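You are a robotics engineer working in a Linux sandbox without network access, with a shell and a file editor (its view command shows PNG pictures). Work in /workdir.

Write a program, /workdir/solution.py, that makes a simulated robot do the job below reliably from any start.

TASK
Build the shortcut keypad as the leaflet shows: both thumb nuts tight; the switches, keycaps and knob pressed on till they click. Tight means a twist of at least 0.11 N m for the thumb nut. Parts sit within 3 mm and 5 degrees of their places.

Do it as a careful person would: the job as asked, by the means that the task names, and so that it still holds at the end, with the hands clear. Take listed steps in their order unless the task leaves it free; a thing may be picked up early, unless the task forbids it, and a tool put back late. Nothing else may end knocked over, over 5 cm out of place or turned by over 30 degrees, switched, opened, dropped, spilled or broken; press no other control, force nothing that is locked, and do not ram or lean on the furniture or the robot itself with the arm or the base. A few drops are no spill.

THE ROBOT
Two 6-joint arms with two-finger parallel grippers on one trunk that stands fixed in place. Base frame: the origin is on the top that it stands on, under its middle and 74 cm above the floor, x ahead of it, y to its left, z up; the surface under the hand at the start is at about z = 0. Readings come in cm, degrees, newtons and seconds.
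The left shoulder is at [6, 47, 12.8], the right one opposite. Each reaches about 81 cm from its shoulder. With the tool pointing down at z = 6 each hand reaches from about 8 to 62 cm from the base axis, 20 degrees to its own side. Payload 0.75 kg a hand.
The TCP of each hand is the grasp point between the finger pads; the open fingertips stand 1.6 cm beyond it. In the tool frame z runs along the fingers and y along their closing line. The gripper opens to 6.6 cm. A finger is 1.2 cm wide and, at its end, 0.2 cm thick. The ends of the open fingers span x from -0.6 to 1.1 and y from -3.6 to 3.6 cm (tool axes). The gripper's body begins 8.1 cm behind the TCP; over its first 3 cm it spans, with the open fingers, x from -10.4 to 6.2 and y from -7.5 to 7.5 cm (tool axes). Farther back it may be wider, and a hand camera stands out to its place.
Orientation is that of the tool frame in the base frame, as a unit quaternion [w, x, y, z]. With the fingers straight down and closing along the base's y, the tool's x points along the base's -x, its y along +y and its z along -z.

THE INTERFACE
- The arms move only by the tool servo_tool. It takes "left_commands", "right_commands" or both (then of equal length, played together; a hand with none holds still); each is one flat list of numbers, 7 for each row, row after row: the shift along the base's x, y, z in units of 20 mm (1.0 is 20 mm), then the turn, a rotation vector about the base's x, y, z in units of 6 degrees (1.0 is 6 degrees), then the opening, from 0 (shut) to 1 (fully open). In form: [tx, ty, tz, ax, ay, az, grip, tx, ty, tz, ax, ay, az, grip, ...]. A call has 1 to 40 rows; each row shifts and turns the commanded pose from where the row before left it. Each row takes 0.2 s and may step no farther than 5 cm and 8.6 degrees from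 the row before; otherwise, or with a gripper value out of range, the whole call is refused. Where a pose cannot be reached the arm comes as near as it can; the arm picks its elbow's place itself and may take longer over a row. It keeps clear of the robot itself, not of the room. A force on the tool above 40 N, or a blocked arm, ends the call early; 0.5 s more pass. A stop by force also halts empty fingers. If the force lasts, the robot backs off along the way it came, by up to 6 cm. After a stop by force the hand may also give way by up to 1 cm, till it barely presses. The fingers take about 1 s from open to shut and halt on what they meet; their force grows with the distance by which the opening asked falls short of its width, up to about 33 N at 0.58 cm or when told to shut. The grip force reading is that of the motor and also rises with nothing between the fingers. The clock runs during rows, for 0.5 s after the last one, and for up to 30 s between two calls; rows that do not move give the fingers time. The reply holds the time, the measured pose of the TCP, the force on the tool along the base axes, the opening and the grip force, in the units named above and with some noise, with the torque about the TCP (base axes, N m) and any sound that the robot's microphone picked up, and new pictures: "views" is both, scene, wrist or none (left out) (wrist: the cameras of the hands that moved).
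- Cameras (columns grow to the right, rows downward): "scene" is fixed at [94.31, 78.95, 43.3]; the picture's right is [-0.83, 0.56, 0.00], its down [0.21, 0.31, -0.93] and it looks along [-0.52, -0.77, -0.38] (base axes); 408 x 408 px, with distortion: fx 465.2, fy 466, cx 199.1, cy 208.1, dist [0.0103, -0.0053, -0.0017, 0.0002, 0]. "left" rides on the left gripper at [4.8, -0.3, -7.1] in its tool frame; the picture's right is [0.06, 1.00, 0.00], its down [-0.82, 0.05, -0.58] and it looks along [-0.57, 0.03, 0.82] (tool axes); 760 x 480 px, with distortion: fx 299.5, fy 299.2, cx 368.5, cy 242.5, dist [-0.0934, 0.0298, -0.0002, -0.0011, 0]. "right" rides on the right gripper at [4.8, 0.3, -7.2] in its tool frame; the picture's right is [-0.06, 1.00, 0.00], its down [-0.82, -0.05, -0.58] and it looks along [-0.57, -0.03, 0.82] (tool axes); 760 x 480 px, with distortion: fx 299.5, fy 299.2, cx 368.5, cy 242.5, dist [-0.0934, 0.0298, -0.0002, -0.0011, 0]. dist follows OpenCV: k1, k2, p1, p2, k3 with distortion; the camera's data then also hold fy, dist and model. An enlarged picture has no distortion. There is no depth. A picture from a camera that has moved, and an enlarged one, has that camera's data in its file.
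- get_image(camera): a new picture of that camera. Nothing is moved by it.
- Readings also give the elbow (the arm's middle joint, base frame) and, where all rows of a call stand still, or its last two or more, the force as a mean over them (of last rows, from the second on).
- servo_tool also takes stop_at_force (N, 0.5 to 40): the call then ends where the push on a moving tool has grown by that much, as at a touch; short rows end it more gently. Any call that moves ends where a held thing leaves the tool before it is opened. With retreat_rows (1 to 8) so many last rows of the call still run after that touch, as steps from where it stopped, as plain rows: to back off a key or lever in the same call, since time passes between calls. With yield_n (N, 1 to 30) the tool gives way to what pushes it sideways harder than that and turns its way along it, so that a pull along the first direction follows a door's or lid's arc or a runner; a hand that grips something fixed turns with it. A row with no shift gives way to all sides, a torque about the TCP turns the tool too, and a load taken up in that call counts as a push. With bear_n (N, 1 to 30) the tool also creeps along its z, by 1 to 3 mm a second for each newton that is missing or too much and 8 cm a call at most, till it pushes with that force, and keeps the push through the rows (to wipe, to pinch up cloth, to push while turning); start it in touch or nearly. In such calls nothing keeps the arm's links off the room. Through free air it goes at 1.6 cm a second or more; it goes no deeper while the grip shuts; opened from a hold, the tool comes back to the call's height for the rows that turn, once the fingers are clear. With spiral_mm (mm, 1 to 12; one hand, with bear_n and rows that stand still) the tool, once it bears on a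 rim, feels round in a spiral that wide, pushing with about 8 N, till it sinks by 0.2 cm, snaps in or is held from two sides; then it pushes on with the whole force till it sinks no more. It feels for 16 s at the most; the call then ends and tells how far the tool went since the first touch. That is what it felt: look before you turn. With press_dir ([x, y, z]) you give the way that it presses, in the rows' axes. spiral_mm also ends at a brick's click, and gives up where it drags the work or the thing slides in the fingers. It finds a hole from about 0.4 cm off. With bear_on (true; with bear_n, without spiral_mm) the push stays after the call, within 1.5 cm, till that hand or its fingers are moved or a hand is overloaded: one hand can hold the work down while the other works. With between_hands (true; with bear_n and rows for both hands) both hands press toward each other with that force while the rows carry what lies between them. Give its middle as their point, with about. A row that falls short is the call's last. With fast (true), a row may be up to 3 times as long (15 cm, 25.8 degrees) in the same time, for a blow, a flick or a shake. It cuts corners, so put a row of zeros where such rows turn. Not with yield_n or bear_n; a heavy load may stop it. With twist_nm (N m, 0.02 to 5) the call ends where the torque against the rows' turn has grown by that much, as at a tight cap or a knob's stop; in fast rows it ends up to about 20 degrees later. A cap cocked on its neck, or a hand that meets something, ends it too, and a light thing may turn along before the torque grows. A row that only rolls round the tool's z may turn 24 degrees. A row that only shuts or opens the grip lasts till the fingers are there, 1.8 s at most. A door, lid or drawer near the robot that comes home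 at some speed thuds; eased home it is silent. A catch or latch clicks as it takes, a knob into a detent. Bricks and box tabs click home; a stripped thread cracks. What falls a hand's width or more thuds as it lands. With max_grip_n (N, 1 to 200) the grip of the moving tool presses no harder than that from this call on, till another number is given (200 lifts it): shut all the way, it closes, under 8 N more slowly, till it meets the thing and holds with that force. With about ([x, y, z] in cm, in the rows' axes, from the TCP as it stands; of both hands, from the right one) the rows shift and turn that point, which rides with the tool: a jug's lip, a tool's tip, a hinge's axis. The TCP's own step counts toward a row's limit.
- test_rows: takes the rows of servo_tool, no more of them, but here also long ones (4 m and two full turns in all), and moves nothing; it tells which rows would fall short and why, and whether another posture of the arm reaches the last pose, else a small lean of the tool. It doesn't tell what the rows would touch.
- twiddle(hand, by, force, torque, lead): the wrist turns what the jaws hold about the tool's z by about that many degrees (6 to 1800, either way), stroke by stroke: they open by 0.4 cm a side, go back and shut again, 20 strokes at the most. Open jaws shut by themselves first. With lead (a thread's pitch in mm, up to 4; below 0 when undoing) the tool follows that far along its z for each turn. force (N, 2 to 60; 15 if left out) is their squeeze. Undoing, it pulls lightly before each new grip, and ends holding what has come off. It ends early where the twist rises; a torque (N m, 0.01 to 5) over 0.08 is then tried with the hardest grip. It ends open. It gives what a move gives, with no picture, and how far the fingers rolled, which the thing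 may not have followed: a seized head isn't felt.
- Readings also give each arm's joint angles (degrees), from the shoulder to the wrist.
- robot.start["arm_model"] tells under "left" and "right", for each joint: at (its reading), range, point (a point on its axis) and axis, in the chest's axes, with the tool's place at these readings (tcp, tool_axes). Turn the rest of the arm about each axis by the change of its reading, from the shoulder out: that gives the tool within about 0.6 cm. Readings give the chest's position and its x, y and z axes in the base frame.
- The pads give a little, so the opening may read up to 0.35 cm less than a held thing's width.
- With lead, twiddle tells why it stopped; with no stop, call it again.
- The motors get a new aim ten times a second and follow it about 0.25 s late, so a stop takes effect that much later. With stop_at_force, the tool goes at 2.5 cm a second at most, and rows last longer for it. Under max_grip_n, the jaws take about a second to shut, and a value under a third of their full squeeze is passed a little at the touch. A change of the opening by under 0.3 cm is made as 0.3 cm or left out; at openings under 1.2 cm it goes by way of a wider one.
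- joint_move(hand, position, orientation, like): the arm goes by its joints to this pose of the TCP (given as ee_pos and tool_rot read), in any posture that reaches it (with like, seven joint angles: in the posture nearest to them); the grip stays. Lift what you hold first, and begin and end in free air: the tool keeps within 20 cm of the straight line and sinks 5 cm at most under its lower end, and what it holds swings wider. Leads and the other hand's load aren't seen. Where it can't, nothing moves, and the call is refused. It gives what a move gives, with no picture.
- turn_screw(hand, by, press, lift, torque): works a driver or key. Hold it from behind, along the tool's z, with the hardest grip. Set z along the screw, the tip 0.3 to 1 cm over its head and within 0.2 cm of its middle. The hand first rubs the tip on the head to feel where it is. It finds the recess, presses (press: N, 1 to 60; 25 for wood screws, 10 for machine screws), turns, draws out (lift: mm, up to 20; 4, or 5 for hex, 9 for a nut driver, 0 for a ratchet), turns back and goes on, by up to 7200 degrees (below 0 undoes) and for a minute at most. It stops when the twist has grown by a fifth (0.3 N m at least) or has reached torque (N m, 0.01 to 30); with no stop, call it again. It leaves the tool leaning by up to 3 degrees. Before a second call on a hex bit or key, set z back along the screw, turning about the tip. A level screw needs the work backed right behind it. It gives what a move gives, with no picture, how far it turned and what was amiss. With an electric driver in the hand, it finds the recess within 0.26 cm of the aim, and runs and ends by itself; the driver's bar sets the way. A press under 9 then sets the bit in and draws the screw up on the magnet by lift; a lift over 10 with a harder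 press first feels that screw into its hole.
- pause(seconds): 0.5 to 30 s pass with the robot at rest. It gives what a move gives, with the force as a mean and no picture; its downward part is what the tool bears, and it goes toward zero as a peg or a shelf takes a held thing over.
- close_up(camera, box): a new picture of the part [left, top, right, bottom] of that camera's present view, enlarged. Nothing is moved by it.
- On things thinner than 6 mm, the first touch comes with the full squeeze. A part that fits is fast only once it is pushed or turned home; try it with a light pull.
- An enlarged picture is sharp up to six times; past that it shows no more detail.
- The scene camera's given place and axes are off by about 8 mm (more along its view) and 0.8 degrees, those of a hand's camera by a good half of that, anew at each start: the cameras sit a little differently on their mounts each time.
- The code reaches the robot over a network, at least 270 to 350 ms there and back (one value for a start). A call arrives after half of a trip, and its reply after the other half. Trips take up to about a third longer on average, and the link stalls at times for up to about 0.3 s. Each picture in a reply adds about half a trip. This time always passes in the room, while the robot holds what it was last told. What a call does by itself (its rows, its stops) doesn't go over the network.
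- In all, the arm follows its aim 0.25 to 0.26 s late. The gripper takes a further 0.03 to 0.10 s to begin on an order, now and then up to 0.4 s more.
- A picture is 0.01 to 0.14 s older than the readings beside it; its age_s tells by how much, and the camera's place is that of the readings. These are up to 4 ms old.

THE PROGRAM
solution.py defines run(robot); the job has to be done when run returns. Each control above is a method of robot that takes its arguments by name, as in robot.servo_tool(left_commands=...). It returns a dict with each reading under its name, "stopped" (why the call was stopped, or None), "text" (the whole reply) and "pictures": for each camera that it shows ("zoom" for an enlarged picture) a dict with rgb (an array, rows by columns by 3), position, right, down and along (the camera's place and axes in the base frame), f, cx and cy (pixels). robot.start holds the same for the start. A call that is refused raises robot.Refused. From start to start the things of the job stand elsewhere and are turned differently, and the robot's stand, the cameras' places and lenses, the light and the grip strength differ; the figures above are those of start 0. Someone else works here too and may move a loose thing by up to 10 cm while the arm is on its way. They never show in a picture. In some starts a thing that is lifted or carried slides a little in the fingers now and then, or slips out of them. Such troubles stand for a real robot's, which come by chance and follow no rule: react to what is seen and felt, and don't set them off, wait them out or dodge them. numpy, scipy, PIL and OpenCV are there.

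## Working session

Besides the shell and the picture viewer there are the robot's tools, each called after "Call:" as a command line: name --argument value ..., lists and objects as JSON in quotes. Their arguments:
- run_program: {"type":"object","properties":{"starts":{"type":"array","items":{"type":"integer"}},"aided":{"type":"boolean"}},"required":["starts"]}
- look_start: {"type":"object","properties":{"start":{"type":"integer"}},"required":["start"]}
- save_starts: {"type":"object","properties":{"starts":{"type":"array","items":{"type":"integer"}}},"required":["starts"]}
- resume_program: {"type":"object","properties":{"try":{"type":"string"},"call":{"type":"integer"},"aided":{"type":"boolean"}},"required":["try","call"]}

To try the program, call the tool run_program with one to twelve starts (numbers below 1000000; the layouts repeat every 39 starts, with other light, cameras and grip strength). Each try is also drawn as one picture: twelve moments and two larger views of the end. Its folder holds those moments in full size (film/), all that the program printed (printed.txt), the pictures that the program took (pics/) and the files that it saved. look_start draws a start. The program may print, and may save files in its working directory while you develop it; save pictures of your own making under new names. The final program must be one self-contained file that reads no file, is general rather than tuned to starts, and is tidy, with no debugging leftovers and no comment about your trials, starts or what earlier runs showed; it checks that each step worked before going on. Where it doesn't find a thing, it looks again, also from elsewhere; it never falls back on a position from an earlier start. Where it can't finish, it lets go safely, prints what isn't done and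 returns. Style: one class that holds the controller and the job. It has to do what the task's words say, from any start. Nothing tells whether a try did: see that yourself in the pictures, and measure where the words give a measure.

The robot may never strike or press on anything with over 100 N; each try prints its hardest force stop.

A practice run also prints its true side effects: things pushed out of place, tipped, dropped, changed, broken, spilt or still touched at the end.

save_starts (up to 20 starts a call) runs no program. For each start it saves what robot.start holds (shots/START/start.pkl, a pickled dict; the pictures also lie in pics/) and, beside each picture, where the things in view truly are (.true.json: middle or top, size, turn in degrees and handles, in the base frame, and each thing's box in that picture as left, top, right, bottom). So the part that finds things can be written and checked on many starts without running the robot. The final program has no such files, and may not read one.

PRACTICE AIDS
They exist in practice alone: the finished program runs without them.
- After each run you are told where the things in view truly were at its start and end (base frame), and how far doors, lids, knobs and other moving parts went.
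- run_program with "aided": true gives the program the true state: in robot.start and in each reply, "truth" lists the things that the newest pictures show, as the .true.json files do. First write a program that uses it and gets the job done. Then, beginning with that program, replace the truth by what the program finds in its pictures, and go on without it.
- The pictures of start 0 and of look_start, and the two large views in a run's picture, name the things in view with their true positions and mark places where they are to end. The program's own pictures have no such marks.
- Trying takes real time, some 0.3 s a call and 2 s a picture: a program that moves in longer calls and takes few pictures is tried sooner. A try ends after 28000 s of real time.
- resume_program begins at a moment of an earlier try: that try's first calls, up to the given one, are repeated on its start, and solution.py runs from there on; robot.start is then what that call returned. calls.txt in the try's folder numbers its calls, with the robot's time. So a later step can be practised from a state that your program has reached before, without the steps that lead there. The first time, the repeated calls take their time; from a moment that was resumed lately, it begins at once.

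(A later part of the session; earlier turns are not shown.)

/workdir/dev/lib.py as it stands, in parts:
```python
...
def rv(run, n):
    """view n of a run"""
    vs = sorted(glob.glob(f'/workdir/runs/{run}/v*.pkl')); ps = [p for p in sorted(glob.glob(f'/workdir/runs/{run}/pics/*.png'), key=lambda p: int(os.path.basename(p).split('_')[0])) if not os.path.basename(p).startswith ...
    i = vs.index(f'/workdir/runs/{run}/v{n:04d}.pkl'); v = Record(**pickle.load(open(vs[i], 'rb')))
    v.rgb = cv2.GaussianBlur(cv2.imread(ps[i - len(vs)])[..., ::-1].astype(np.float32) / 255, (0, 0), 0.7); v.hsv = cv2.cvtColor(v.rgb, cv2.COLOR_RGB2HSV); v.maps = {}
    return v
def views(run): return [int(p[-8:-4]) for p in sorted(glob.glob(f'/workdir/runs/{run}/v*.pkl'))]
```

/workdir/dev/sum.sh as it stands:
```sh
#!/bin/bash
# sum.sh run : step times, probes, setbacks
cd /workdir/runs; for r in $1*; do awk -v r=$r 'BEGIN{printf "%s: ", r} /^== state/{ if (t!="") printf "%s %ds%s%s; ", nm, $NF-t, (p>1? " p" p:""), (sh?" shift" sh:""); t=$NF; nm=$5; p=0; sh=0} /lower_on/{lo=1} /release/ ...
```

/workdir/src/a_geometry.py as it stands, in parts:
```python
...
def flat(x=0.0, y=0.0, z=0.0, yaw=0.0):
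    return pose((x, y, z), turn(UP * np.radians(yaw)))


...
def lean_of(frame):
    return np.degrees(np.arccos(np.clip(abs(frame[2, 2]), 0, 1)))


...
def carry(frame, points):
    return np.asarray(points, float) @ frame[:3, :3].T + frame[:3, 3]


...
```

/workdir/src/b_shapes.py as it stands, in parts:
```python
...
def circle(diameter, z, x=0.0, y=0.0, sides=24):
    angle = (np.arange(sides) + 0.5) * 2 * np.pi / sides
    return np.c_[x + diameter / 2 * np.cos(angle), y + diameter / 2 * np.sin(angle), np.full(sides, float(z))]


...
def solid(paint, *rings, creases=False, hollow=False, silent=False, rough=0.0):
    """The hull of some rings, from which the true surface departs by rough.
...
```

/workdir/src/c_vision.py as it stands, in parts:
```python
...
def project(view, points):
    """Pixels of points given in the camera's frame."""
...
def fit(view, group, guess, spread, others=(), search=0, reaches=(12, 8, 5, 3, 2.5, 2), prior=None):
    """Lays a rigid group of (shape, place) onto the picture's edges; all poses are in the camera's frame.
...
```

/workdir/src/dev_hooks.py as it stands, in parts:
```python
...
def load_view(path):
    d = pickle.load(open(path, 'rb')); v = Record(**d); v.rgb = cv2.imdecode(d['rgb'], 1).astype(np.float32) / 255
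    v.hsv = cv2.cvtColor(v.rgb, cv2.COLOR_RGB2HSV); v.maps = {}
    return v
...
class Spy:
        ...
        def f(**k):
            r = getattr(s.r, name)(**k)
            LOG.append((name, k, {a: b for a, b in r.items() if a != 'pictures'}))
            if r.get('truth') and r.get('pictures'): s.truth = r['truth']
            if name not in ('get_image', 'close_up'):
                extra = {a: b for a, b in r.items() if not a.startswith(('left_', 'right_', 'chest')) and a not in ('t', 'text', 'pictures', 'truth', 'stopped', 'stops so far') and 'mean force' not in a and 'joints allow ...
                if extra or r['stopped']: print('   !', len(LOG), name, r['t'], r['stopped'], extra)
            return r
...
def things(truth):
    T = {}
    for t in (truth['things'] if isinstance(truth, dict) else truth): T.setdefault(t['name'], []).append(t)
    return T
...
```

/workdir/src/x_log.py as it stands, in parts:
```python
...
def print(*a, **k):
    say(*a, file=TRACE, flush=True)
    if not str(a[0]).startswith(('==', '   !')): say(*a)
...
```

```bash
cd /workdir; cat src/a_geometry.py; cat dev/lib.py; cat src/x_log.py; cat dev/t36.py
```

```text
"""Builds the shortcut keypad with two arms, finding every part by fitting its shape to the hand cameras' pictures.

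Lengths are in cm. A pose is a 4 x 4 matrix. A part's frame lies in the middle of its underside, with z up and,
for the long parts, x toward the knob's end.
"""
from itertools import cycle, islice, product
from types import SimpleNamespace as Record

import cv2
import numpy as np
from numpy.linalg import inv, norm
from scipy.ndimage import label, minimum_filter, minimum_filter1d
from scipy.spatial import ConvexHull
from scipy.spatial.transform import Rotation

UP = np.array([0, 0, 1.0])
DOWN = np.diag([-1.0, 1, -1])
FINGERTIP, PAD_MIDDLE, ROLL_AXIS = 1.6, 0.33, 0.08


# ---------------------------------------------------------------- poses

def turn(vector):
    """The rotation matrix of a rotation vector."""
    return cv2.Rodrigues(np.asarray(vector, float))[0]


def turn_of(rotation):
    return Rotation.from_matrix(rotation).as_rotvec()


def pose(position=(0, 0, 0), rotation=None):
    matrix = np.eye(4)
    matrix[:3, 3] = position
    if rotation is not None:
        matrix[:3, :3] = rotation
    return matrix


def flat(x=0.0, y=0.0, z=0.0, yaw=0.0):
    return pose((x, y, z), turn(UP * np.radians(yaw)))


def yaw_of(frame):
    return np.degrees(np.arctan2(frame[1, 0] - frame[0, 1], frame[0, 0] + frame[1, 1]))


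def lean_of(frame):
    return np.degrees(np.arccos(np.clip(abs(frame[2, 2]), 0, 1)))


def raised(frame, height):
    return pose(UP * height) @ frame


def carry(frame, points):
    return np.asarray(points, float) @ frame[:3, :3].T + frame[:3, 3]


def between(first, second):
    """Shift and turn from one pose to another, in the first one's axes."""
    change = inv(first) @ second
    return np.r_[change[:3, 3], turn_of(change[:3, :3])]


def stepped(frame, change):
    return frame @ pose(change[:3], turn(change[3:]))


def wrap(angle, period=360):
    return (angle + period / 2) % period - period / 2


def righting(axis):
    """The smallest rotation vector that stands an axis upright."""
    across = np.cross(axis, UP)
    return across * np.arctan2(norm(across), axis[2]) / (norm(across) + 1e-12)


def facing(yaw, tilt=0.0):
    """A tool pointing down whose camera looks toward yaw; a positive tilt swings the wrist that way too."""
    return turn(UP * np.radians(yaw)) @ turn((0, np.radians(tilt), 0)) @ DOWN


def pinching(point, yaw, tilt=0.0, across=PAD_MIDDLE):
    """The tool pose that has the fingertips at a point: their middle, or another spot across their width."""
    return pose(point, facing(yaw, tilt)) @ flat(-across, 0, -FINGERTIP)


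def levelled(frame, z):
    return flat(*frame[:2, 3], z, yaw_of(frame))


# ---------------------------------------------------------------- the arm

UPPER_ARM, FOREARM, HAND_LENGTH = np.array([5.955, 0, 30]), 30.0, 19.97
FULL_OPENING = 6.6
ROLL_LIMIT = 166


def chain(shoulder, joints):
    """The tool's pose and the Jacobian at these joint angles."""
    links = (UP * 0, UPPER_ARM, UP * FOREARM, UP * 0, UP * 0, UP * HAND_LENGTH)
    rotation, point, points, axes = np.eye(3), shoulder, [], []
    for axis, angle, link in zip(np.eye(3)[[2, 1, 1, 2, 1, 2]], joints, links):
        points.append(point)
        axes.append(rotation @ axis)
        rotation = rotation @ turn(axis * angle)
        point = point + rotation @ link
    return pose(point, rotation), np.vstack([np.cross(axes, point - np.array(points)).T, np.transpose(axes)])


def arm_angles(wrist):
    """Waist, shoulder and elbow angles for wrist positions measured from the shoulder."""
    upper, crook = norm(UPPER_ARM), np.arctan2(UPPER_ARM[0], UPPER_ARM[2])
    x, y, z = np.moveaxis(wrist, -1, 0)
    bend = np.arccos(np.clip((x * x + y * y + z * z - upper ** 2 - FOREARM ** 2) / (2 * upper * FOREARM), -1, 0.995))
    rise = np.arctan2(np.hypot(x, y), z) - np.arctan2(FOREARM * np.sin(bend), upper + FOREARM * np.cos(bend))
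    return np.arctan2(y, x), rise - crook, bend + crook


def joints_for(shoulder, tool):
    waist, rise, bend = arm_angles(tool[:3, 3] - HAND_LENGTH * tool[:3, 2] - shoulder)
    rest = (turn(UP * waist) @ turn((0, rise + bend, 0))).T @ tool[:3, :3]
    return np.array([waist, rise, bend, np.arctan2(rest[1, 2], rest[0, 2]), np.arccos(rest[2, 2]),
                     np.arctan2(rest[2, 1], -rest[2, 0])])


import glob
exec(''.join(open(f).read() for f in sorted(glob.glob('/workdir/src/[a-f]_*.py')))+open('/workdir/src/dev_hooks.py').read())
import json
def rv(run, n):
    """view n of a run"""
    vs = sorted(glob.glob(f'/workdir/runs/{run}/v*.pkl')); ps = [p for p in sorted(glob.glob(f'/workdir/runs/{run}/pics/*.png'), key=lambda p: int(os.path.basename(p).split('_')[0])) if not os.path.basename(p).startswith('000_')]
    i = vs.index(f'/workdir/runs/{run}/v{n:04d}.pkl'); v = Record(**pickle.load(open(vs[i], 'rb')))
    v.rgb = cv2.GaussianBlur(cv2.imread(ps[i - len(vs)])[..., ::-1].astype(np.float32) / 255, (0, 0), 0.7); v.hsv = cv2.cvtColor(v.rgb, cv2.COLOR_RGB2HSV); v.maps = {}
    return v
def views(run): return [int(p[-8:-4]) for p in sorted(glob.glob(f'/workdir/runs/{run}/v*.pkl'))]

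# ================= tracing wrapper
TRUE = dict(case='keypad case', weight='brass weight', board='keypad board', plate='switch plate', nut='thumb nut', switch='key switch',
            knob='volume knob', leaflet='leaflet', tray='tray', **{c: c + ' keycap' for c in KEYS})
def name_of(shape):
    return next((n for n, s in SHAPES.items() if s is shape), 'jaws')
def fmt(a): return '[' + ' '.join('%.2f' % x for x in np.ravel(a)) + ']'
DEPTH = [0]; KNOWN = {}; FITS = []; CUR = {}
def flush_view():
    if CUR.get('view') is not None:
        v, n = CUR['view'], CUR['n']
        cv2.imwrite(f'v{n:04d}.jpg', draw(v, *FITS), [1, 85])
        d = {k: x for k, x in vars(v).items() if k not in ('rgb', 'hsv', 'maps', 'arm')}
        d.update(arm=CUR['arm'], pic=n, fits=[(f.name, f.pose, f.guess) for f in FITS])
        pickle.dump(d, open(f'v{n:04d}.pkl', 'wb'))
    FITS.clear(); CUR.clear()
TRACE = open('trace.txt', 'w'); say = print
def print(*a, **k):
    say(*a, file=TRACE, flush=True)
    if not str(a[0]).startswith(('==', '   !')): say(*a)
def out(b, *a): say('%4d %6.1f' % (len(LOG), b.reply['t']), ' ' * DEPTH[0], *a, file=TRACE, flush=True)
def brief(x):
    if isinstance(x, Record): return getattr(x, 'name', 'view')
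    if isinstance(x, np.ndarray): return fmt(xyzt(x)) if x.shape == (4, 4) else fmt(x) if x.size < 7 else str(x.shape)
    if isinstance(x, (list, tuple)): return '(' + ','.join(brief(y) for y in x) + ')' if len(x) < 4 and not any(isinstance(y, (list, tuple)) for y in x) else '..'
    return '%.2f' % x if isinstance(x, float) else str(x)
def traced(name, result=False):
    f = getattr(KeypadBuilder, name)
    def g(b, *a, **k):
        if not result: out(b, name, *map(brief, a))
        DEPTH[0] += 1
        try: r = f(b, *a, **k)
        finally: DEPTH[0] -= 1
        if result: out(b, name, *map(brief, a), '->', brief(r))
        return r
    setattr(KeypadBuilder, name, g)
for _n in 'survey square_up find_part pick bring_case shift_case lay_in press_on screw_on start_nut set_down recover lower_on press_with_tips snug_up release'.split(): traced(_n)
for _n in 'find_large find_leaflet spot_part choose_grasp is_seated stroke_for'.split(): traced(_n, True)
def truth_near(b, name, place):
    if not b.robot.truth: return ''
    KNOWN.update(things(b.robot.truth))
    c = [t for n, ts in KNOWN.items() if n.endswith(TRUE.get(name, '?')) for t in ts]
    if not c: return ''
    p = carry(place, (-21, 9.65, 0)) if name == 'leaflet' else place[:3, 3]
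    t = min(c, key=lambda t: norm(np.subtract(t['centre'][:2], p[:2])))
    return f"true {t['centre']} {t['yaw']} {t['tilt']} d {fmt(p[:2] - t['centre'][:2])}"
def hook():
    K = KeypadBuilder; look, locate, level, move, settle, roll, refit, mount, clasp = K.look, K.locate, K.level, K.move, K.settle, K.roll, K.refit_load, K.mount, K.clasp
    fit0 = fit
    def fit1(view, group, guess, *a, **k):
        f = fit0(view, group, guess, *a, **k); f.name = '+'.join(name_of(s) for s, _ in group[:3]); f.guess = guess
        if view is CUR.get('view') and not (len(a) == 5 and a[3] == (8, 5, 3, 2.5, 2)): FITS.append(f)
        return f
    globals()['fit'] = fit1
    def look1(b, arm, *a, **k):
        flush_view(); v = look(b, arm, *a, **k); CUR.update(view=v, n=len(LOG), arm=copy.deepcopy(arm)); return v
    def locate1(b, view, group, guess, *a, **k):
        f = locate(view, group, guess, *a, **k)
        if FITS and view is CUR.get('view'): FITS[-1] = f
        if f.share < .3 and f.name != 'case' and len(FITS) > 2: return f
        out(b, '. fit', f.name, fmt(xyzt(f.place)), 'from', fmt(xyzt(guess)[[0, 1, 2, 5]]), 'share %.2f n %d' % (f.share, f.count), truth_near(b, name_of(group[0][0]), f.place)); return f
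    def level1(b, view, *a, **k):
        f = level(b, view, *a, **k)
        if f.levelled: out(b, '.   level', fmt(xyzt(f.place)), 'twist', fmt(np.degrees(view.arm.twist)), 'lift %.2f' % view.arm.lift)
        return f
    def refit1(b, view, slack):
        r = refit(b, view, slack); f = FITS[-1]; l = view.arm.load
        out(b, '. held', l.name, r, 'share %.2f n %d' % (f.share, f.count), 'moved', fmt(six(inv(f.guess) @ f.pose)), 'at', fmt(xyzt(b.tool(view.arm) @ l.at)), truth_near(b, l.name, b.tool(view.arm) @ l.at)); return r
    ERR = []
    def move1(b, arm, *goals, **k):
        move(b, arm, *goals, **k); e = dsix(goals[-1], b.tool(arm))
        if ERR: ERR.append(e)
        else: out(b, '> mv', arm.name[0], fmt(xyzt(goals[-1])), 'err', fmt(e), 'F', b.reply[arm.name + '_contact_force'], 'sp %.1f' % b.spare(arm, goals[-1]),
                  *(['load z %.2f' % (b.tool(arm) @ arm.load.at)[2, 3]] if arm.load else []))
    def settle1(b, arm, goal, *a, **k):
        ERR[:] = [dsix(goal, b.tool(arm))]
        try: ok = settle(b, arm, goal, *a, **k)
        finally: es = ERR[:]; ERR.clear()
        out(b, '> st', arm.name[0], fmt(xyzt(goal)), ok, ' '.join('(%.1f %.1f %.1f %.1f)' % tuple(e[[0, 1, 2, 5]] * [10, 10, 10, 1]) for e in es[1:]), 'F', b.reply[arm.name + '_contact_force'], 'sp %.1f' % b.spare(arm, goal)); return ok
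    def roll1(b, arm, angle, *a, **k):
        r = roll(b, arm, angle, *a, **k)
        out(b, '> roll', '%.0f %.1f' % (angle, r), fmt(xyzt(b.tool(arm))), 'twist %.3f' % b.twist(arm), 'F', b.reply[arm.name + '_contact_force'], 'op', b.opening(arm), b.started); return r
    def clasp1(b, arm, name, place):
        try: clasp(b, arm, name, place)
        finally: out(b, 'clasp', name, b.opening(arm), 'F', b.reply[arm.name + '_contact_force'])
    def mount1(b, *step):
        if len(b.mounted) >= STOP_AFTER: raise SystemExit
        save_state(b, 'before %s %d' % (step[0], len(b.mounted))); mount(b, *step)
    K.look, K.locate, K.level, K.move, K.settle, K.roll, K.refit_load, K.mount, K.clasp = look1, locate1, level1, move1, settle1, roll1, refit1, mount1, clasp1
hook()
TRAYS = {}
STOP_AFTER = 99; RESUME = None
def experiment(robot):
    if robot.truth: KNOWN.update(things(robot.truth))
    b = load_state(robot, RESUME) if RESUME else KeypadBuilder(robot)
    try: b.build()
    except SystemExit: pass
    finally: flush_view()
    save_state(b, 'end'); print('mounted', len(b.mounted), 'cpu %.0f' % time.process_time())
import glob,re,numpy as np,sys
for p in sorted(glob.glob(f'/workdir/runs/{sys.argv[1]}*/trace.txt')):
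    L=open(p).read().split('\n'); o=[]; zs=[]
    for i,l in enumerate(L):
        if re.search(r' pick \w+ nut',l): zs=[]; rest=float(l.split('[')[1].split()[2]); tilt=l.split('[')[2].split()[4]; on=True; held=None
        if '. fit nut' in l and 'zs' in dir(): zs.append(float(l.split('[')[1].split()[2]))
        if 'clasp nut' in l and zs: z2=zs[:2]; zs=[]
        if 'lower_on left' in l or 'lower_on right' in l:
            h=[x for x in L[i-5:i] if '. held' in x]; c=[x for x in L[i-4:i] if 'fit case' in x]
            if not h or not c: continue
            m=re.search(r'held (\w+) .* at \[(.*?)\] true \[(.*?)\] (\S+) (\S+)',h[-1]); k=re.search(r'fit \S+ \[(.*?)\].*true \[(.*?)\] (\S+)',c[-1])
            if not m or not k or m[1]!='nut' or float(m[5])>5: continue
            a=np.array(m[2].split(),float); t=np.array(m[3].split(','),float); cf=np.array(k[1].split(),float); ct=np.array(k[2].split(','),float); cy=np.radians(float(k[3]))
            def loc(p,c,y): d=p[:2]-c[:2]; return np.array([d@[np.cos(y),np.sin(y)],d@[-np.sin(y),np.cos(y)]])
            e=loc(t,ct,cy)-loc(a,cf,np.radians(cf[5]))
            mv=np.sum([np.array(re.search(r'moved \[(.*?)\]',x)[1].split(),float)[:3] for x in L[i-14:i] if 'held nut' in x],0)
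            print(p.split('/')[-2][9:],l.split()[3],'tilt',tilt,'rest',rest,'seen-rest',np.round(np.subtract(z2,rest),2),'moved',mv.round(2),'ex %.2f dz %.2f'%(e[0],t[2]-.65-(a[2]-cf[2])))
```

```bash
cd /workdir; cat src/dev_hooks.py; ls runs/016_start1/pics | tail -12; python3 - <<'E'
import json
d=json.load(open('/workdir/shots/1/pics/000_left.true.json'))
for t in (d if isinstance(d,list) else d.get('things',d)):
    if 'nut' in str(t): print(t)
E
```

```text
# ================= development only
import pickle, time, os, copy, traceback
np.set_printoptions(precision=2, suppress=True, linewidth=220)
LOG = []
STATES = {}
VIEWS = []
def draw(v, *fits, scale=1):
    im = cv2.resize((v.rgb[..., ::-1] * 255).astype(np.uint8), None, fx=scale, fy=scale, interpolation=cv2.INTER_CUBIC)
    for f in fits:
        s = f.samples
        if s is None: continue
        for p, g in zip(s.at, s.good):
            cv2.circle(im, tuple((((p + .5) * scale - .5) * 16).round().astype(int)), 14, (0, 255, 255) if g else (0, 0, 255), -1, cv2.LINE_AA, 4)
    return im
def shot(v, tag, *fits):
    n = len(LOG)
    cv2.imwrite(f'v{n:03d}_{tag}.jpg', draw(v, *fits), [1, 92])
    d = {k: x for k, x in vars(v).items() if k not in ('rgb', 'hsv', 'maps', 'arm')}
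    d.update(rgb=cv2.imencode('.png', (v.rgb * 255).round().astype(np.uint8))[1], arm=copy.deepcopy(v.arm), fits=[(f.pose, getattr(f, 'place', None)) for f in fits])
    pickle.dump(d, open(f'v{n:03d}_{tag}.pkl', 'wb'))
def load_view(path):
    d = pickle.load(open(path, 'rb')); v = Record(**d); v.rgb = cv2.imdecode(d['rgb'], 1).astype(np.float32) / 255
    v.hsv = cv2.cvtColor(v.rgb, cv2.COLOR_RGB2HSV); v.maps = {}
    return v
def six(T):
    return np.r_[T[:3, 3], np.degrees(turn_of(T[:3, :3]))]
def xyzt(T):
    return np.r_[T[:3, 3], -np.degrees(righting(T[:3, 2] * np.sign(T[2, 2])))[:2], yaw_of(T if T[2, 2] > 0 else T @ pose(rotation=DOWN))]
def dsix(A, B):
    return np.r_[B[:3, 3] - A[:3, 3], np.degrees(turn_of(B[:3, :3] @ A[:3, :3].T))]
class Spy:
    def __init__(s, robot): s.r = robot; s.start = robot.start; s.Refused = robot.Refused; s.truth = robot.start.get('truth')
    def __getattr__(s, name):
        def f(**k):
            r = getattr(s.r, name)(**k)
            LOG.append((name, k, {a: b for a, b in r.items() if a != 'pictures'}))
            if r.get('truth') and r.get('pictures'): s.truth = r['truth']
            if name not in ('get_image', 'close_up'):
                extra = {a: b for a, b in r.items() if not a.startswith(('left_', 'right_', 'chest')) and a not in ('t', 'text', 'pictures', 'truth', 'stopped', 'stops so far') and 'mean force' not in a and 'joints allow' not in a}
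                if extra or r['stopped']: print('   !', len(LOG), name, r['t'], r['stopped'], extra)
            return r
        return f
def things(truth):
    T = {}
    for t in (truth['things'] if isinstance(truth, dict) else truth): T.setdefault(t['name'], []).append(t)
    return T
def save_state(b, tag=''):
    print('== state', len(LOG), tag, 't', b.reply['t'])
    pickle.dump((len(LOG), {k: ({a: c for a, c in v.items() if a != 'pictures'} if k == 'reply' else v) for k, v in vars(b).items() if k not in ("robot", "probes")}), open(f'state{len(LOG):03d}.pkl', 'wb'))
def load_state(robot, path):
    b = KeypadBuilder.__new__(KeypadBuilder); n, d = pickle.load(open(path, 'rb')); b.stage = None; vars(b).update(d); b.robot = robot
    LOG.extend([None] * n)
    return b
def run(robot):
    try: experiment(Spy(robot))
    except Exception: traceback.print_exc(file=__import__('sys').stdout)
    pickle.dump(LOG, open('log.pkl', 'wb'))
177_left.json
177_left.png
179_left.json
179_left.png
180_zoom.json
180_zoom.png
183_left.json
183_left.png
184_zoom.json
184_zoom.png
195_zoom.json
195_zoom.png
{'name': 'thumb nut', 'centre': [53.6, 17.3, 1.1], 'size': [2.5, 2.5, 1.4], 'yaw': 93.0, 'tilt': 0, 'foot_top_z': [0.4, 1.8], 'box': [287, 231, 307, 250]}
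{'name': 'thumb nut', 'centre': [53.2, 23.8, 1.1], 'size': [2.5, 2.5, 1.4], 'yaw': 93.0, 'tilt': 0, 'foot_top_z': [0.4, 1.8], 'box': [336, 231, 356, 251]}
```

```bash
cd /workdir; dev/sum.sh 031 | cut -c1-330
```

```text
031_start13: weight 57s; board 53s; plate 59s; nut 269s shift1; nut 410s; switch 113s shift1; switch 46s; switch 64s; switch 61s; red 46s; yellow 51s; green 58s; blue 55s; knob 56s; 
031_start14: weight 92s shift1; board 70s; plate 56s; nut 221s; [S@248] nut 340s; switch 112s shift1; switch 52s; [S@497] switch 82s; switch 50s; red 52s; yellow 56s; green 58s p2; blue 52s; knob 75s; 
031_start16: weight 76s shift1; board 52s; [S@84] plate 98s; nut 262s shift1; nut 304s shift1; [S@425] [S@426] [S@427] [S@428] [S@429] [S@430] [S@431] [S@432] switch 65s shift1; 
031_start2: weight 78s shift1; board 65s; plate 60s; [S@145] nut 340s p7; [S@282] nut 347s p2 shift2; switch 66s; switch 56s; switch 53s; switch 60s; red 72s; yellow 68s; green 73s p3; blue 71s; knob 80s p3; 
031_start20: weight 90s shift1; board 53s; plate 60s; [S@256] nut 295s p3; nut 308s shift1; switch 118s shift1; switch 50s; switch 48s; switch 52s; red 45s; yellow 52s; green 50s; blue 73s p2; knob 60s; 
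031_start27: weight 98s shift1; board 60s p2; plate 85s p4; nut 237s p2; nut 359s; switch 52s; switch 66s; switch 55s; switch 57s; red 50s; yellow 69s; green 67s; blue 61s; [S@744] knob 140s p6; 
031_start3: weight 54s; board 69s; plate 61s; nut 281s shift1; nut 446s p2 shift1; switch 94s shift1; switch 45s; switch 52s; switch 67s p3; red 70s; yellow 66s; green 90s; blue 78s; knob 53s; 
031_start4: weight 59s; board 53s; plate 85s p4; nut 263s shift1; [S@260] nut 491s p3; switch 110s shift1; switch 62s; switch 68s p2; switch 69s; red 48s; [S@693] [S@711] [S@729] [S@739] [S@748] [S@757] [S@767] [S@777] yellow 261s; 
031_start5: weight 88s shift1; board 54s; [S@117] [S@188] plate 302s p15; [S@259] [S@281] [S@581] [S@585] [S@588] [S@591] [S@594] [S@597] nut 592s p3; 
031_start6: weight 96s shift1; board 59s; plate 57s; [S@117] [S@238] nut 254s; nut 305s shift1; [S@426] switch 101s shift1; switch 60s p2; switch 68s; switch 56s; red 75s; yellow 82s p3; green 50s; blue 70s; knob 113s p2; 
031_start7: weight 59s; board 58s; plate 55s; [S@133] [S@154] [S@479] [S@483] [S@486] [S@489] [S@492] [S@495] nut 661s p3 shift1; 
031_start8: weight 78s; board 56s; plate 57s; nut 322s p3 shift1; nut 281s p3; [S@445] switch 100s p2 shift1; switch 76s p2; switch 73s p2; switch 96s p3; red 75s; yellow 112s; green 77s; blue 76s; knob 87s; 
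```

```bash
cd /workdir; cat > dev/t37.py <<'E'
from lib import *
import sys
out=[]
for run in sys.argv[1:]:
    for n in views(run):
        d=pickle.load(open(f'/workdir/runs/{run}/v{n:04d}.pkl','rb'))
        fs=[f for f in d['fits'] if f[0]=='nut']
        if len(fs)==1:
            P=fs[0][1]; dist=norm(P[:3,3])
            if dist<14:
                ang=np.degrees(np.arccos(abs(P[:3,2]@P[:3,3]/dist)))
                out.append((run,n,dist,ang,d['arm'].load is not None,d['lens'][0,0]))
for o in out: print(o[0],o[1],'dist %.1f ang %.0f'%o[2:4],'held' if o[4] else 'free','f %.0f'%o[5])
E
cd dev; python3 t37.py 031_start7 031_start3 031_start20 | awk '{printf "%s | ", $0} NR%3==0{print ""}'; ls ../runs/016_start1/ | grep -i 'v14\|v15' | head -20
```

```text
031_start7 119 dist 12.3 ang 21 free f 300 | 031_start7 123 dist 10.4 ang 26 held f 300 | 031_start7 125 dist 10.4 ang 26 held f 300 | 
031_start7 127 dist 10.4 ang 26 held f 300 | 031_start7 138 dist 12.3 ang 22 free f 300 | 031_start7 142 dist 10.3 ang 26 held f 300 | 
031_start7 144 dist 10.3 ang 26 held f 300 | 031_start7 146 dist 10.3 ang 27 held f 300 | 031_start7 154 dist 13.6 ang 20 free f 300 | 
031_start7 161 dist 12.1 ang 21 free f 300 | 031_start7 165 dist 10.4 ang 25 held f 300 | 031_start7 167 dist 10.4 ang 25 held f 300 | 
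031_start7 169 dist 10.4 ang 25 held f 300 | 031_start7 175 dist 14.0 ang 18 free f 300 | 031_start3 124 dist 12.8 ang 1 free f 300 | 
031_start3 130 dist 11.1 ang 2 held f 300 | 031_start3 132 dist 11.1 ang 2 held f 300 | 031_start3 134 dist 11.0 ang 2 held f 300 | 
031_start3 263 dist 13.2 ang 2 free f 300 | 031_start3 271 dist 11.1 ang 2 held f 300 | 031_start3 273 dist 11.1 ang 2 held f 300 | 
031_start3 275 dist 11.1 ang 2 held f 300 | 031_start3 284 dist 11.1 ang 2 held f 300 | 031_start20 118 dist 12.0 ang 3 free f 300 | 
031_start20 123 dist 10.0 ang 3 held f 300 | 031_start20 125 dist 10.0 ang 3 held f 300 | 031_start20 127 dist 10.0 ang 3 held f 300 | 
031_start20 133 dist 10.0 ang 3 held f 300 | 031_start20 141 dist 10.0 ang 3 held f 300 | 031_start20 268 dist 14.0 ang 18 free f 300 | 
031_start20 286 dist 11.9 ang 3 free f 300 | 031_start20 291 dist 10.1 ang 3 held f 300 | 031_start20 293 dist 10.1 ang 3 held f 300 | 
031_start20 305 dist 12.9 ang 22 free f 300 | 031_start20 311 dist 11.2 ang 26 held f 300 | 031_start20 313 dist 11.2 ang 26 held f 300 | 
031_start20 315 dist 11.2 ang 26 held f 300 | v140_case.jpg
v140_case.pkl
v142_tray.jpg
v142_tray.pkl
v144_nut.jpg
v144_nut.pkl
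v145_nutzoom.jpg
v145_nutzoom.pkl
v147_nut.jpg
v147_nut.pkl
v148_nutzoom.jpg
v148_nutzoom.pkl
v158_nut_held.jpg
v158_nut_held.pkl
```

```bash
cd /workdir/dev; cat > t38.py <<'E'
from lib import *
import sys
ims=[]
for a in sys.argv[1:]:
    run,n=a.split(':'); n=int(n)
    v=rv(run,n); P=[f for f in v.fits if f[0]=='nut'][-1][1]
    ps = sorted(glob.glob(f'/workdir/runs/{run}/v*.pkl'))
    c=project(v,carry(P,[(0,0,.65)]))[0]; r=int(2.0*v.lens[0,0]/P[2,3])
    im=(v.rgb**0.6*255).astype(np.uint8)[...,::-1]
    M=np.array([[200/r,0,200-c[0]*200/r],[0,200/r,200-c[1]*200/r]])
    im=cv2.warpAffine(im,M,(400,400),flags=cv2.INTER_CUBIC)
    cv2.putText(im,a,(3,14),0,.5,(0,255,255))
    ims.append(im)
for f in ('v145_nutzoom','v148_nutzoom'):
    v=load_view(f'/workdir/runs/016_start1/{f}.pkl'); im=(v.rgb**0.6*255).astype(np.uint8)[...,::-1]
    h,w=im.shape[:2]; im=cv2.resize(im[:,(w-h)//2:(w+h)//2],(400,400)); ims.append(im)
while len(ims)%4: ims.append(ims[0]*0)
cv2.imwrite('m.png',np.vstack([np.hstack(ims[i:i+4]) for i in range(0,len(ims),4)]))
E
python3 t38.py 031_start7:119 031_start7:123 031_start7:144 031_start7:165 031_start20:305 031_start20:311
```

```text
(no output)
```

View /workdir/dev/m.png

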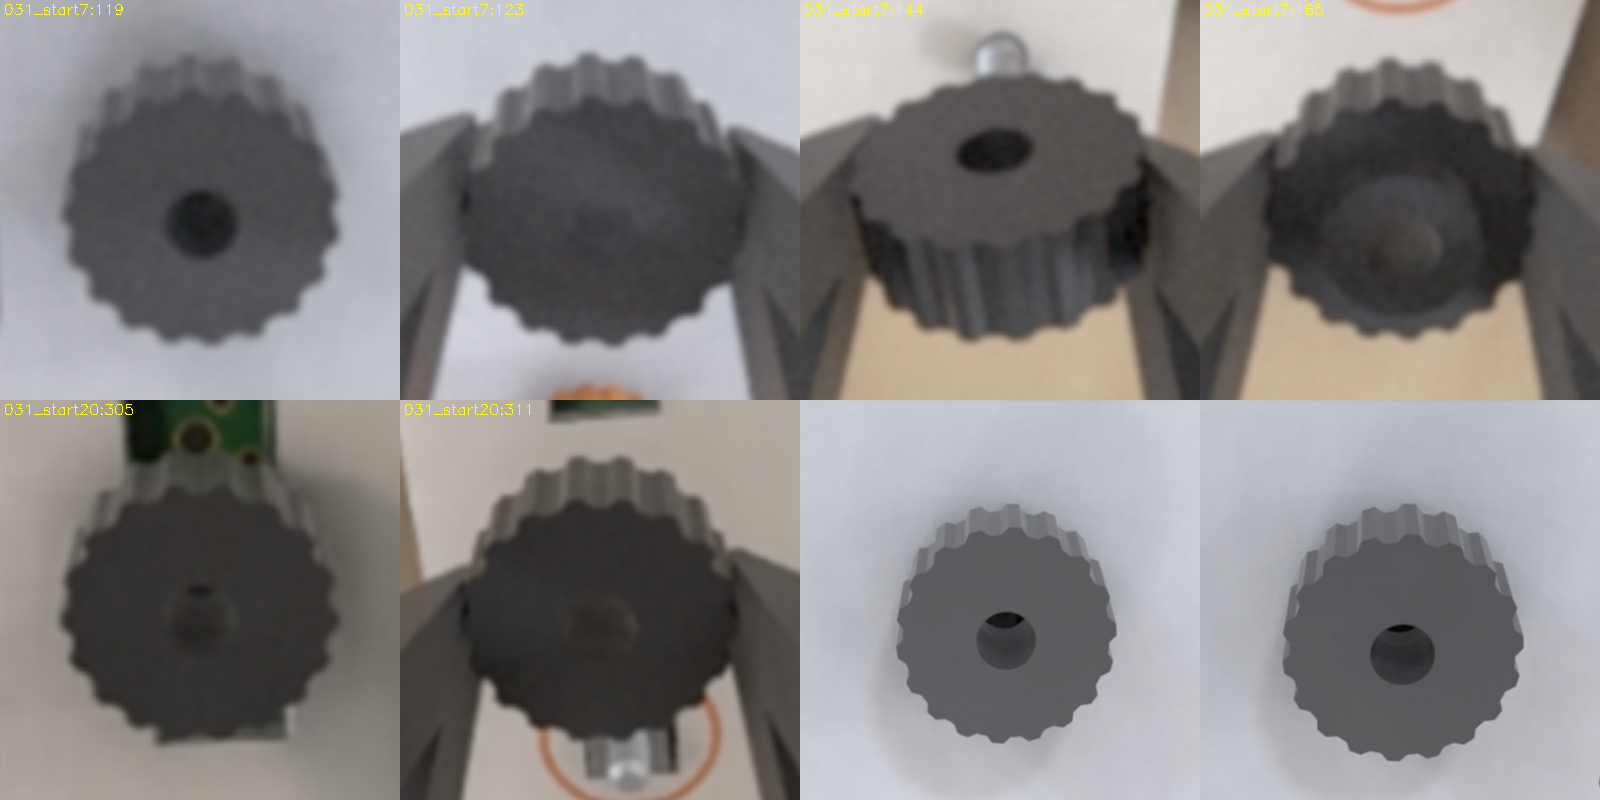

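```bash
cd /workdir/dev; cat > t39.py <<'E'
from lib import *
import sys
# collect held/free nut views with case fit + truth
S=[]
for run in sorted(os.path.basename(p) for p in glob.glob('/workdir/runs/03[01]_*')):
    L=pickle.load(open(f'/workdir/runs/{run}/log.pkl','rb'))
    for n in views(run):
        d=pickle.load(open(f'/workdir/runs/{run}/v{n:04d}.pkl','rb'))
        fs=[f for f in d['fits'] if f[0]=='nut']; cs=[f for f in d['fits'] if f[0].startswith('case+plate')]
        if len(fs)>=1 and cs and d['arm'].load is not None and d['arm'].load.name=='nut':
            T=things(L[n-1][2]['truth'])
            if 'thumb nut' not in T or 'keypad case' not in T: continue
            c=T['keypad case'][0]; C=cs[-1][1]
            rel=inv(C)@fs[-1][1]
            Ct=flat(*c['centre'][:2],0,c['yaw'])
            t=min(T['thumb nut'],key=lambda t:norm(carry(inv(Ct),t['centre'])-rel[:3,3]))
            tr=carry(inv(Ct),t['centre'])
            if t['tilt']>6 or norm(tr[:2]-rel[:2,3])>.6: continue
            v=rv(run,n); S.append(dict(run=run,n=n,rgb=(v.rgb*255).astype(np.uint8),v={k:x for k,x in vars(v).items() if k not in('rgb','hsv','maps')},C=C,tr=tr,tilt=t['tilt'],guess=fs[0][2],P=fs[-1][1]))
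pickle.dump(S,open('nutset.pkl','wb')); print(len(S))
E
python3 t39.py; cat > t40.py <<'E'
from lib import *
S=pickle.load(open('nutset.pkl','rb'))
def ev(shape,spread,label):
    R=[]
    for s in S:
        v=Record(**s['v']); v.rgb=s['rgb'].astype(np.float32)/255; v.hsv=cv2.cvtColor(v.rgb,cv2.COLOR_RGB2HSV); v.maps={}
        g=s['P']@flat(0,0,-.1); f=fit(v,[(shape,np.eye(4))],g,np.array(spread),v.blockers[:2],8,(12,8,5,3,2.5,2))
        rel=inv(s['C'])@f.pose; P=f.pose; ang=np.degrees(np.arccos(abs(P[:3,2]@P[:3,3]/norm(P[:3,3]))))
        cam=inv(s['C'])[:3,3]-rel[:3,3]; u=cam[:2]/norm(cam[:2])
        e=s['tr']-carry(rel,(0,0,.7)); ex=(rel[:3,:3].T@e)
        R.append((ang,*e,f.share,lean_of(rel),s['tilt']))
    R=np.array(R)
    for lo,hi in((0,8),(8,20),(20,40)):
        m=(R[:,0]>=lo)&(R[:,0]<hi)
        print(label,lo,hi,m.sum(),'mean',R[m,1:].mean(0),'sd',R[m,1:4].std(0))
for zl,d in((0.11,2.42),(.3,2.42),(.4,2.42),(.5,2.42),(.4,2.38),(.4,2.46)):
    ev([solid('dark',circle(d,zl),circle(d,1.4),rough=.07)],(.6,.3,.6,1,2,.01),f'{zl} {d}')
E
python3 t40.py
```

```text
92
0.11 2.42 0 8 50 mean [-0.01  0.02 -0.04  0.97  0.42  0.6 ] sd [0.06 0.08 0.1 ]
0.11 2.42 8 20 15 mean [-0.09 -0.01  0.03  0.98  0.37  0.6 ] sd [0.06 0.04 0.09]
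0.11 2.42 20 40 27 mean [-0.16 -0.03  0.12  0.97  0.27  0.52] sd [0.05 0.1  0.08]
0.3 2.42 0 8 50 mean [-0.01  0.02 -0.04  0.97  0.42  0.6 ] sd [0.06 0.08 0.1 ]
0.3 2.42 8 20 15 mean [-0.07 -0.01 -0.    1.    0.33  0.6 ] sd [0.05 0.05 0.09]
0.3 2.42 20 40 27 mean [-0.07 -0.04  0.03  0.97  0.27  0.52] sd [0.05 0.1  0.08]
0.4 2.42 0 8 50 mean [-0.01  0.02 -0.04  0.97  0.42  0.6 ] sd [0.06 0.08 0.1 ]
0.4 2.42 8 20 15 mean [-0.07 -0.01 -0.01  0.99  0.32  0.6 ] sd [0.05 0.04 0.1 ]
0.4 2.42 20 40 27 mean [-0.02 -0.04 -0.02  0.97  0.27  0.52] sd [0.05 0.1  0.08]
0.5 2.42 0 8 50 mean [-0.01  0.02 -0.04  0.97  0.42  0.6 ] sd [0.06 0.08 0.1 ]
0.5 2.42 8 20 15 mean [-0.06 -0.   -0.02  1.    0.31  0.6 ] sd [0.05 0.04 0.1 ]
0.5 2.42 20 40 27 mean [ 0.02 -0.04 -0.08  0.97  0.27  0.52] sd [0.05 0.1  0.07]
0.4 2.38 0 8 50 mean [-0.01  0.02 -0.14  0.97  0.42  0.6 ] sd [0.06 0.08 0.1 ]
0.4 2.38 8 20 15 mean [-0.06 -0.   -0.08  0.99  0.31  0.6 ] sd [0.06 0.04 0.11]
0.4 2.38 20 40 27 mean [ 0.02 -0.04 -0.1   0.97  0.27  0.52] sd [0.05 0.1  0.08]
0.4 2.46 0 8 50 mean [-0.02  0.01  0.07  0.98  0.42  0.6 ] sd [0.06 0.08 0.1 ]
0.4 2.46 8 20 15 mean [-0.08 -0.01  0.06  0.99  0.33  0.6 ] sd [0.05 0.04 0.09]
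0.4 2.46 20 40 27 mean [-0.07 -0.04  0.06  0.97  0.27  0.52] sd [0.05 0.1  0.07]
```

```bash
cd /workdir; cat dev/tr.sh; W=200 dev/tr.sh 031_start4 240 262 "zzzz" | cut -c1-200 | tail -42
```

```text
#!/bin/bash
# tr.sh run from to [grep -v pattern]
awk -v a=$2 -v b=$3 '{ if ($1+0==$1) n=$1; if (n>=a && n<=b) print }' /workdir/runs/$1/trace.txt | sed 's/from \[[^]]*\] //; s/-0\.00/0/g; s/ 0\.00/ 0/g; s/\.00\b//g; s/\b0\./\./g; s/  */ /g' | grep -v "${4:-zzz}" | cut -c1-${W:-200}
 243 503.9 > roll 15 15.0 [39.76 4.16 4.59 -1.26 .33 38.81] twist .108 F [1.4, -4.6, 5.3] op 2.38 {(8.6, .5): np.float64(2140.2999999999997)}
 244 505.0 > roll 15 14.5 [39.59 3.99 4.59 -1.46 .28 24.01] twist .246 F [2.5, -5.6, 7.0] op 2.38 {(8.6, .5): np.float64(2155.2999999999997)}
 245 506.2 > roll 4 3.7 [39.59 3.99 4.59 -1.35 .37 20.37] twist .308 F [-2.7, .0, 4.7] op 2.38 {(8.6, .5): np.float64(2169.7999999999997)}
 247 510.3 > mv l [39.61 4.34 8.13 -.51 .54 19] err [0 -.01 .07 -.04 .23 0] F [-1.4, .7, -1.9] sp 2.9
 248 510.3 . fit case+plate [41.78 -4.07 -.05 -.11 -.08 103.89] share .04 n 15 true [36.8, -4.9, 1.6] 69.0 0 d [4.98 .83]
 248 510.3 . fit nut [39.69 4.07 2.17 .27 -.22 103.04] share .62 n 16 true [39.4, 3.3, 3.0] 57.0 0 d [.29 .77]
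 248 510.3 is_seated left nut [8.60 .50 0 0 0 0] 2.30 -> True
== state 248 before nut 4 t 510.3
 248 510.3 bring_case 2
 248 510.3 screw_on (-8.60,.50)
 248 510.3 start_nut (-8.60,.50) -1.80
 248 510.3 find_part left nut
 249 516.1 > mv l [51.30 17.03 16.39 -20 0 90] err [-.03 -.03 .19 .07 -.06 -.04] F [-.5, .5, -1.2] sp 3.8
 250 516.1 . fit tray [51.16 19.19 .14 .12 .37 91.98] share .98 n 166 true [51.3, 18.8, .6] 92.0 0 d [-.14 .39]
 250 516.1 . level [51.26 19.16 0 0 0 91.98] twist [3.35 -1.05 -.45] lift -.37
 250 516.1 . fit nut [56.76 12.32 .42 -.02 -.03 91.98] share 1 n 26 true [56.7, 12.0, 1.1] 92.0 0 d [.06 .32]
 250 516.1 . fit nut [38.32 3 .46 0 0 91.98] share 1 n 2 true [39.4, 3.3, 3.0] 57.0 0 d [-1.08 -.30]
 250 516.1 . fit nut [50.61 16.23 .44 .01 .01 91.98] share .58 n 15 true [56.7, 12.0, 1.1] 92.0 0 d [-6.09 4.23]
 250 516.1 . fit nut [50.72 12.07 .44 -.01 .01 91.98] share .50 n 13 true [56.7, 12.0, 1.1] 92.0 0 d [-5.98 .07]
 250 516.1 . fit nut [50 21.96 .47 0 -.01 91.98] share .46 n 12 true [56.7, 12.0, 1.1] 92.0 0 d [-6.70 9.96]
 250 516.1 . fit nut [50.42 27.09 .48 -.01 0 91.98] share .42 n 11 true [56.7, 12.0, 1.1] 92.0 0 d [-6.28 15.09]
 250 516.1 . fit nut [39.90 37.86 .47 0 .02 91.98] share .36 n 10 true [56.7, 12.0, 1.1] 92.0 0 d [-16.80 25.86]
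 250 516.1 spot_part view nut [51.26 19.16 .45] 22 -> [56.75 12.32 .45 0 0 91.98]
 250 516.1 choose_grasp left nut [56.75 12.32 .45 0 0 91.98] ([42.67 -5.78 3 0 0 103.04],[42.67 -5.78 6 0 0 103.04]) -> [.98 0 1.78 0 25 0]
 250 516.1 pick left nut [56.75 12.32 .45 0 0 91.98] [.98 0 1.78 0 25 0]
 251 519.9 > mv l [56.72 13.30 7.23 -24.99 -.86 91.98] err [.04 .15 -.18 0 .12 .09] F [13.6, -6.0, 1.7] sp 1.5
 252 519.9 . fit tray [51.40 19.15 .08 -.10 -.02 91.98] share 1 n 125 true [51.3, 18.8, .6] 92.0 0 d [.10 .35]
 252 519.9 . level [51.39 19.16 0 0 0 91.98] twist [3.42 -.98 -.45] lift -.46
 252 519.9 . fit nut [56.82 12.35 .49 0 0 91.98] share 1 n 24 true [56.7, 12.0, 1.1] 92.0 0 d [.12 .35]
 253 522.9 > mv l [56.79 13.32 4.23 -24.99 -.86 91.98] err [.08 .08 .08 -.08 -.19 .07] F [-12.8, 5.9, -3.6] sp 2.1
 254 522.9 . fit nut [56.83 12.33 .48 0 0 91.98] share 1 n 24 true [56.7, 12.0, 1.1] 92.0 0 d [.13 .33]
 255 525.8 > st l [56.80 13.31 2.23 -24.99 -.86 91.98] True (-.4 -.1 1.0 -.0) F [-3.0, .3, -1.4] sp 2.3
 256 527.4 clasp nut 2.38 F [-8.9, 4.2, -.6]
 257 530.0 > mv l [56.80 13.31 6.73 -24.99 -.86 91.98] err [-.01 .08 -.21 .10 -.05 -.04] F [9.5, -3.8, -.2] sp 1.6 load z 4.52
 258 530.0 . held nut True share 1 n 36 moved [-.03 0 .06 -.01 -.09 0] at [56.83 12.34 4.58 .16 .11 92.13] true [56.7, 12.0, 5.3] 92.0 0 d [.13 .34]
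 259 535.7 > mv l [42.43 -4.74 6.93 -24.40 -5.72 102.82] err [-.08 .10 -.05 .03 .24 .06] F [-7.2, 10.3, -3.0] sp 2.5 load z 4.95
 260 535.7 . held nut True share 1 n 36 moved [0 0 .03 0 0 0] at [42.58 -5.67 4.98 .03 .23 103.10] true [42.4, -6.3, 5.9] 103.0 0 d [.18 .63]
 260 535.7 . fit case+plate+jaws [41.76 -3.89 -.11 -.13 -.07 103.53] share .06 n 13 true [36.8, -4.9, 1.6] 69.0 0 d [4.96 1.01]
Setback with the thumb nut: the case is not where it was expected.
 260 535.7 recover
 260 535.7 set_down left [56.83 12.33 .45 0 0 91.98]
 261 541.9 > mv l [56.79 13.39 3.05 -25.05 -.93 91.76] err [.11 .07 .01 -.16 -.10 -.07] F [-12.3, 5.8, -2.5] sp 2.3 load z 1.17
```

```bash
cd /workdir; W=200 dev/tr.sh 031_start14 238 250 "zzzz" | cut -c1-200 | tail -24; echo; W=200 dev/tr.sh 031_start2 274 283 "zzzz" | cut -c1-200 | tail -16
```

```text
 238 492.6 . fit nut [50.97 31.75 .48 -.01 0 85.94] share .46 n 12 true [55.6, 16.4, 1.1] 86.0 0 d [-4.63 15.35]
 238 492.6 . fit nut [40.33 37.75 .42 0 0 85.94] share .36 n 10 true [55.6, 16.4, 1.1] 86.0 0 d [-15.27 21.35]
 238 492.6 . fit nut [40.04 42.69 .42 0 .02 85.94] share .36 n 10 true [55.6, 16.4, 1.1] 86.0 0 d [-15.56 26.29]
 238 492.6 spot_part view nut [50.99 23.79 .45] 22 -> [55.74 16.42 .45 0 0 85.94]
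 238 492.6 choose_grasp left nut [55.74 16.42 .45 0 0 85.94] ([39.63 -4.73 3 0 0 80.39],[39.63 -4.73 6 0 0 80.39]) -> [.98 0 1.78 0 25 0]
 238 492.6 pick left nut [55.74 16.42 .45 0 0 85.94] [.98 0 1.78 0 25 0]
 239 496.3 > mv l [55.81 17.39 7.23 -24.94 1.77 85.94] err [.11 .22 -.05 .13 -.14 .22] F [3.2, -.8, -.9] sp 3.2
 240 496.3 . fit tray [51.05 23.86 .06 .08 -.04 86.20] share 1 n 136 true [50.9, 23.8, .6] 86.0 0 d [.15 .06]
 240 496.3 . level [51.05 23.85 0 0 0 86.20] twist [2.30 .21 -1.91] lift -.32
 240 496.3 . fit nut [55.79 16.52 .47 0 0 85.94] share 1 n 24 true [55.6, 16.4, 1.1] 86.0 0 d [.19 .12]
 241 499.1 > mv l [55.86 17.49 4.23 -24.94 1.77 85.94] err [-.10 .06 -.12 .05 -.14 .06] F [.6, .5, -1.5] sp 3.8
 242 499.1 . fit nut [55.83 16.56 .46 0 0 85.94] share 1 n 24 true [55.6, 16.4, 1.1] 86.0 0 d [.23 .16]
 243 501.8 > st l [55.90 17.53 2.23 -24.94 1.77 85.94] True (-.1 -.1 .7 -.0) F [-6.1, 2.6, -2.0] sp 4.1
 244 503.4 clasp nut 2.38 F [-1.7, 1.3, -.4]
 245 505.9 > mv l [55.90 17.53 6.73 -24.94 1.77 85.94] err [-.09 .02 -.06 -.20 .01 .28] F [-1.8, 1.6, -.7] sp 3.3 load z 4.78
 246 505.9 . held nut True share 1 n 34 moved [.01 0 0 0 .02 0] at [55.75 16.59 4.79 -.27 .18 86.32] true [55.6, 16.4, 5.5] 86.0 0 d [.15 .19]
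 247 511.6 > mv l [39.78 -3.78 6.88 -24.60 4.05 80.26] err [-.25 -.14 -.16 -.01 .13 .20] F [-.4, .0, -.6] sp 2.8 load z 4.84
 248 511.6 . held nut True share 1 n 34 moved [.01 0 .01 -.02 .01 0] at [39.37 -4.86 4.86 -.03 .12 80.59] true [39.2, -4.9, 5.6] 81.0 0 d [.17 .04]
 248 511.6 . fit case+plate+jaws [39.19 -3.18 -.21 -.84 .22 78.43] share .12 n 26 true [38.1, -2.9, 1.6] 69.0 0 d [1.09 -.28]
Setback with the thumb nut: the case is not where it was expected.
 248 511.6 recover
 248 511.6 set_down left [55.83 16.56 .45 0 0 85.94]
 249 518.0 > mv l [55.90 17.50 3.02 -24.86 1.67 85.81] err [.01 .01 .13 -.12 .09 .06] F [-8.8, 3.2, -2.1] sp 4.0 load z 1.28
 250 520.0 > st l [55.90 17.50 2.82 -24.86 1.67 85.81] True (1.0 -.3 -.8 .1) F [.6, .7, -1.3] sp 4.0

 275 584.2 > roll 15 14.5 [35.49 5.27 4.39 -1.16 -.27 13.82] twist .207 F [-1.7, -.8, 6.3] op 2.37 {(8.6, .5): np.float64(2162.3)}
 276 585.2 > roll 4 4.1 [35.49 5.27 4.38 -1.18 -.18 9.79] twist .248 F [.5, -2.5, 7.6] op 2.37 {(8.6, .5): np.float64(2176.8)}
 277 586.3 > roll 4 3.8 [35.50 5.27 4.38 -1.18 -.20 5.99] twist .290 F [-3.2, 2.3, 5.1] op 2.37 {(8.6, .5): np.float64(2180.9)}
 279 591.0 > mv l [35.46 5.23 8.38 -1.31 .02 5.99] err [-.04 -.02 .05 -.22 -.13 -.11] F [-2.9, 2.9, -1.3] sp 6.2
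 280 591.0 . fit case+plate [36.76 -2.83 .07 0 -.06 96.64] share .05 n 18 true [34.3, -3.8, 1.6] 81.0 0 d [2.46 .97]
 280 591.0 . fit nut [35.49 5.29 2.24 .19 -.18 97.47] share 1 n 27 true [35.1, 4.7, 3.0] 88.0 0 d [.39 .59]
 280 591.0 is_seated left nut [8.60 .50 0 0 0 0] 2.30 -> True
== state 280 before nut 4 t 591.0
 280 591.0 bring_case 2
 280 591.0 shift_case left [3.31 0 2.12 0 18 0] (13, 4, 4) .30
 281 598.6 > mv l [36.85 .31 10.12 -17.85 -2.34 97.47] err [.03 -.02 -.17 .46 .15 .20] F [-3.4, 4.7, -3.3] sp 5.0
 282 598.6 . fit case+plate+jaws [36.65 -3.51 -.02 -.10 -.09 96.12] share .10 n 23 true [34.3, -3.8, 1.6] 81.0 0 d [2.35 .29]
 282 598.6 . fit case+plate+jaws [38.93 1.35 .06 .04 .04 92.08] share .06 n 16 true [34.3, -3.8, 1.6] 81.0 0 d [4.63 5.15]
Setback with the thumb nut: the case is not where it was expected.
 282 598.6 recover
 283 601.5 > mv l [36.88 .29 10 -17.38 -2.25 97.68] err [.09 -.06 .33 -.13 -.32 .13] F [.9, -1.4, .7] sp 4.9
```

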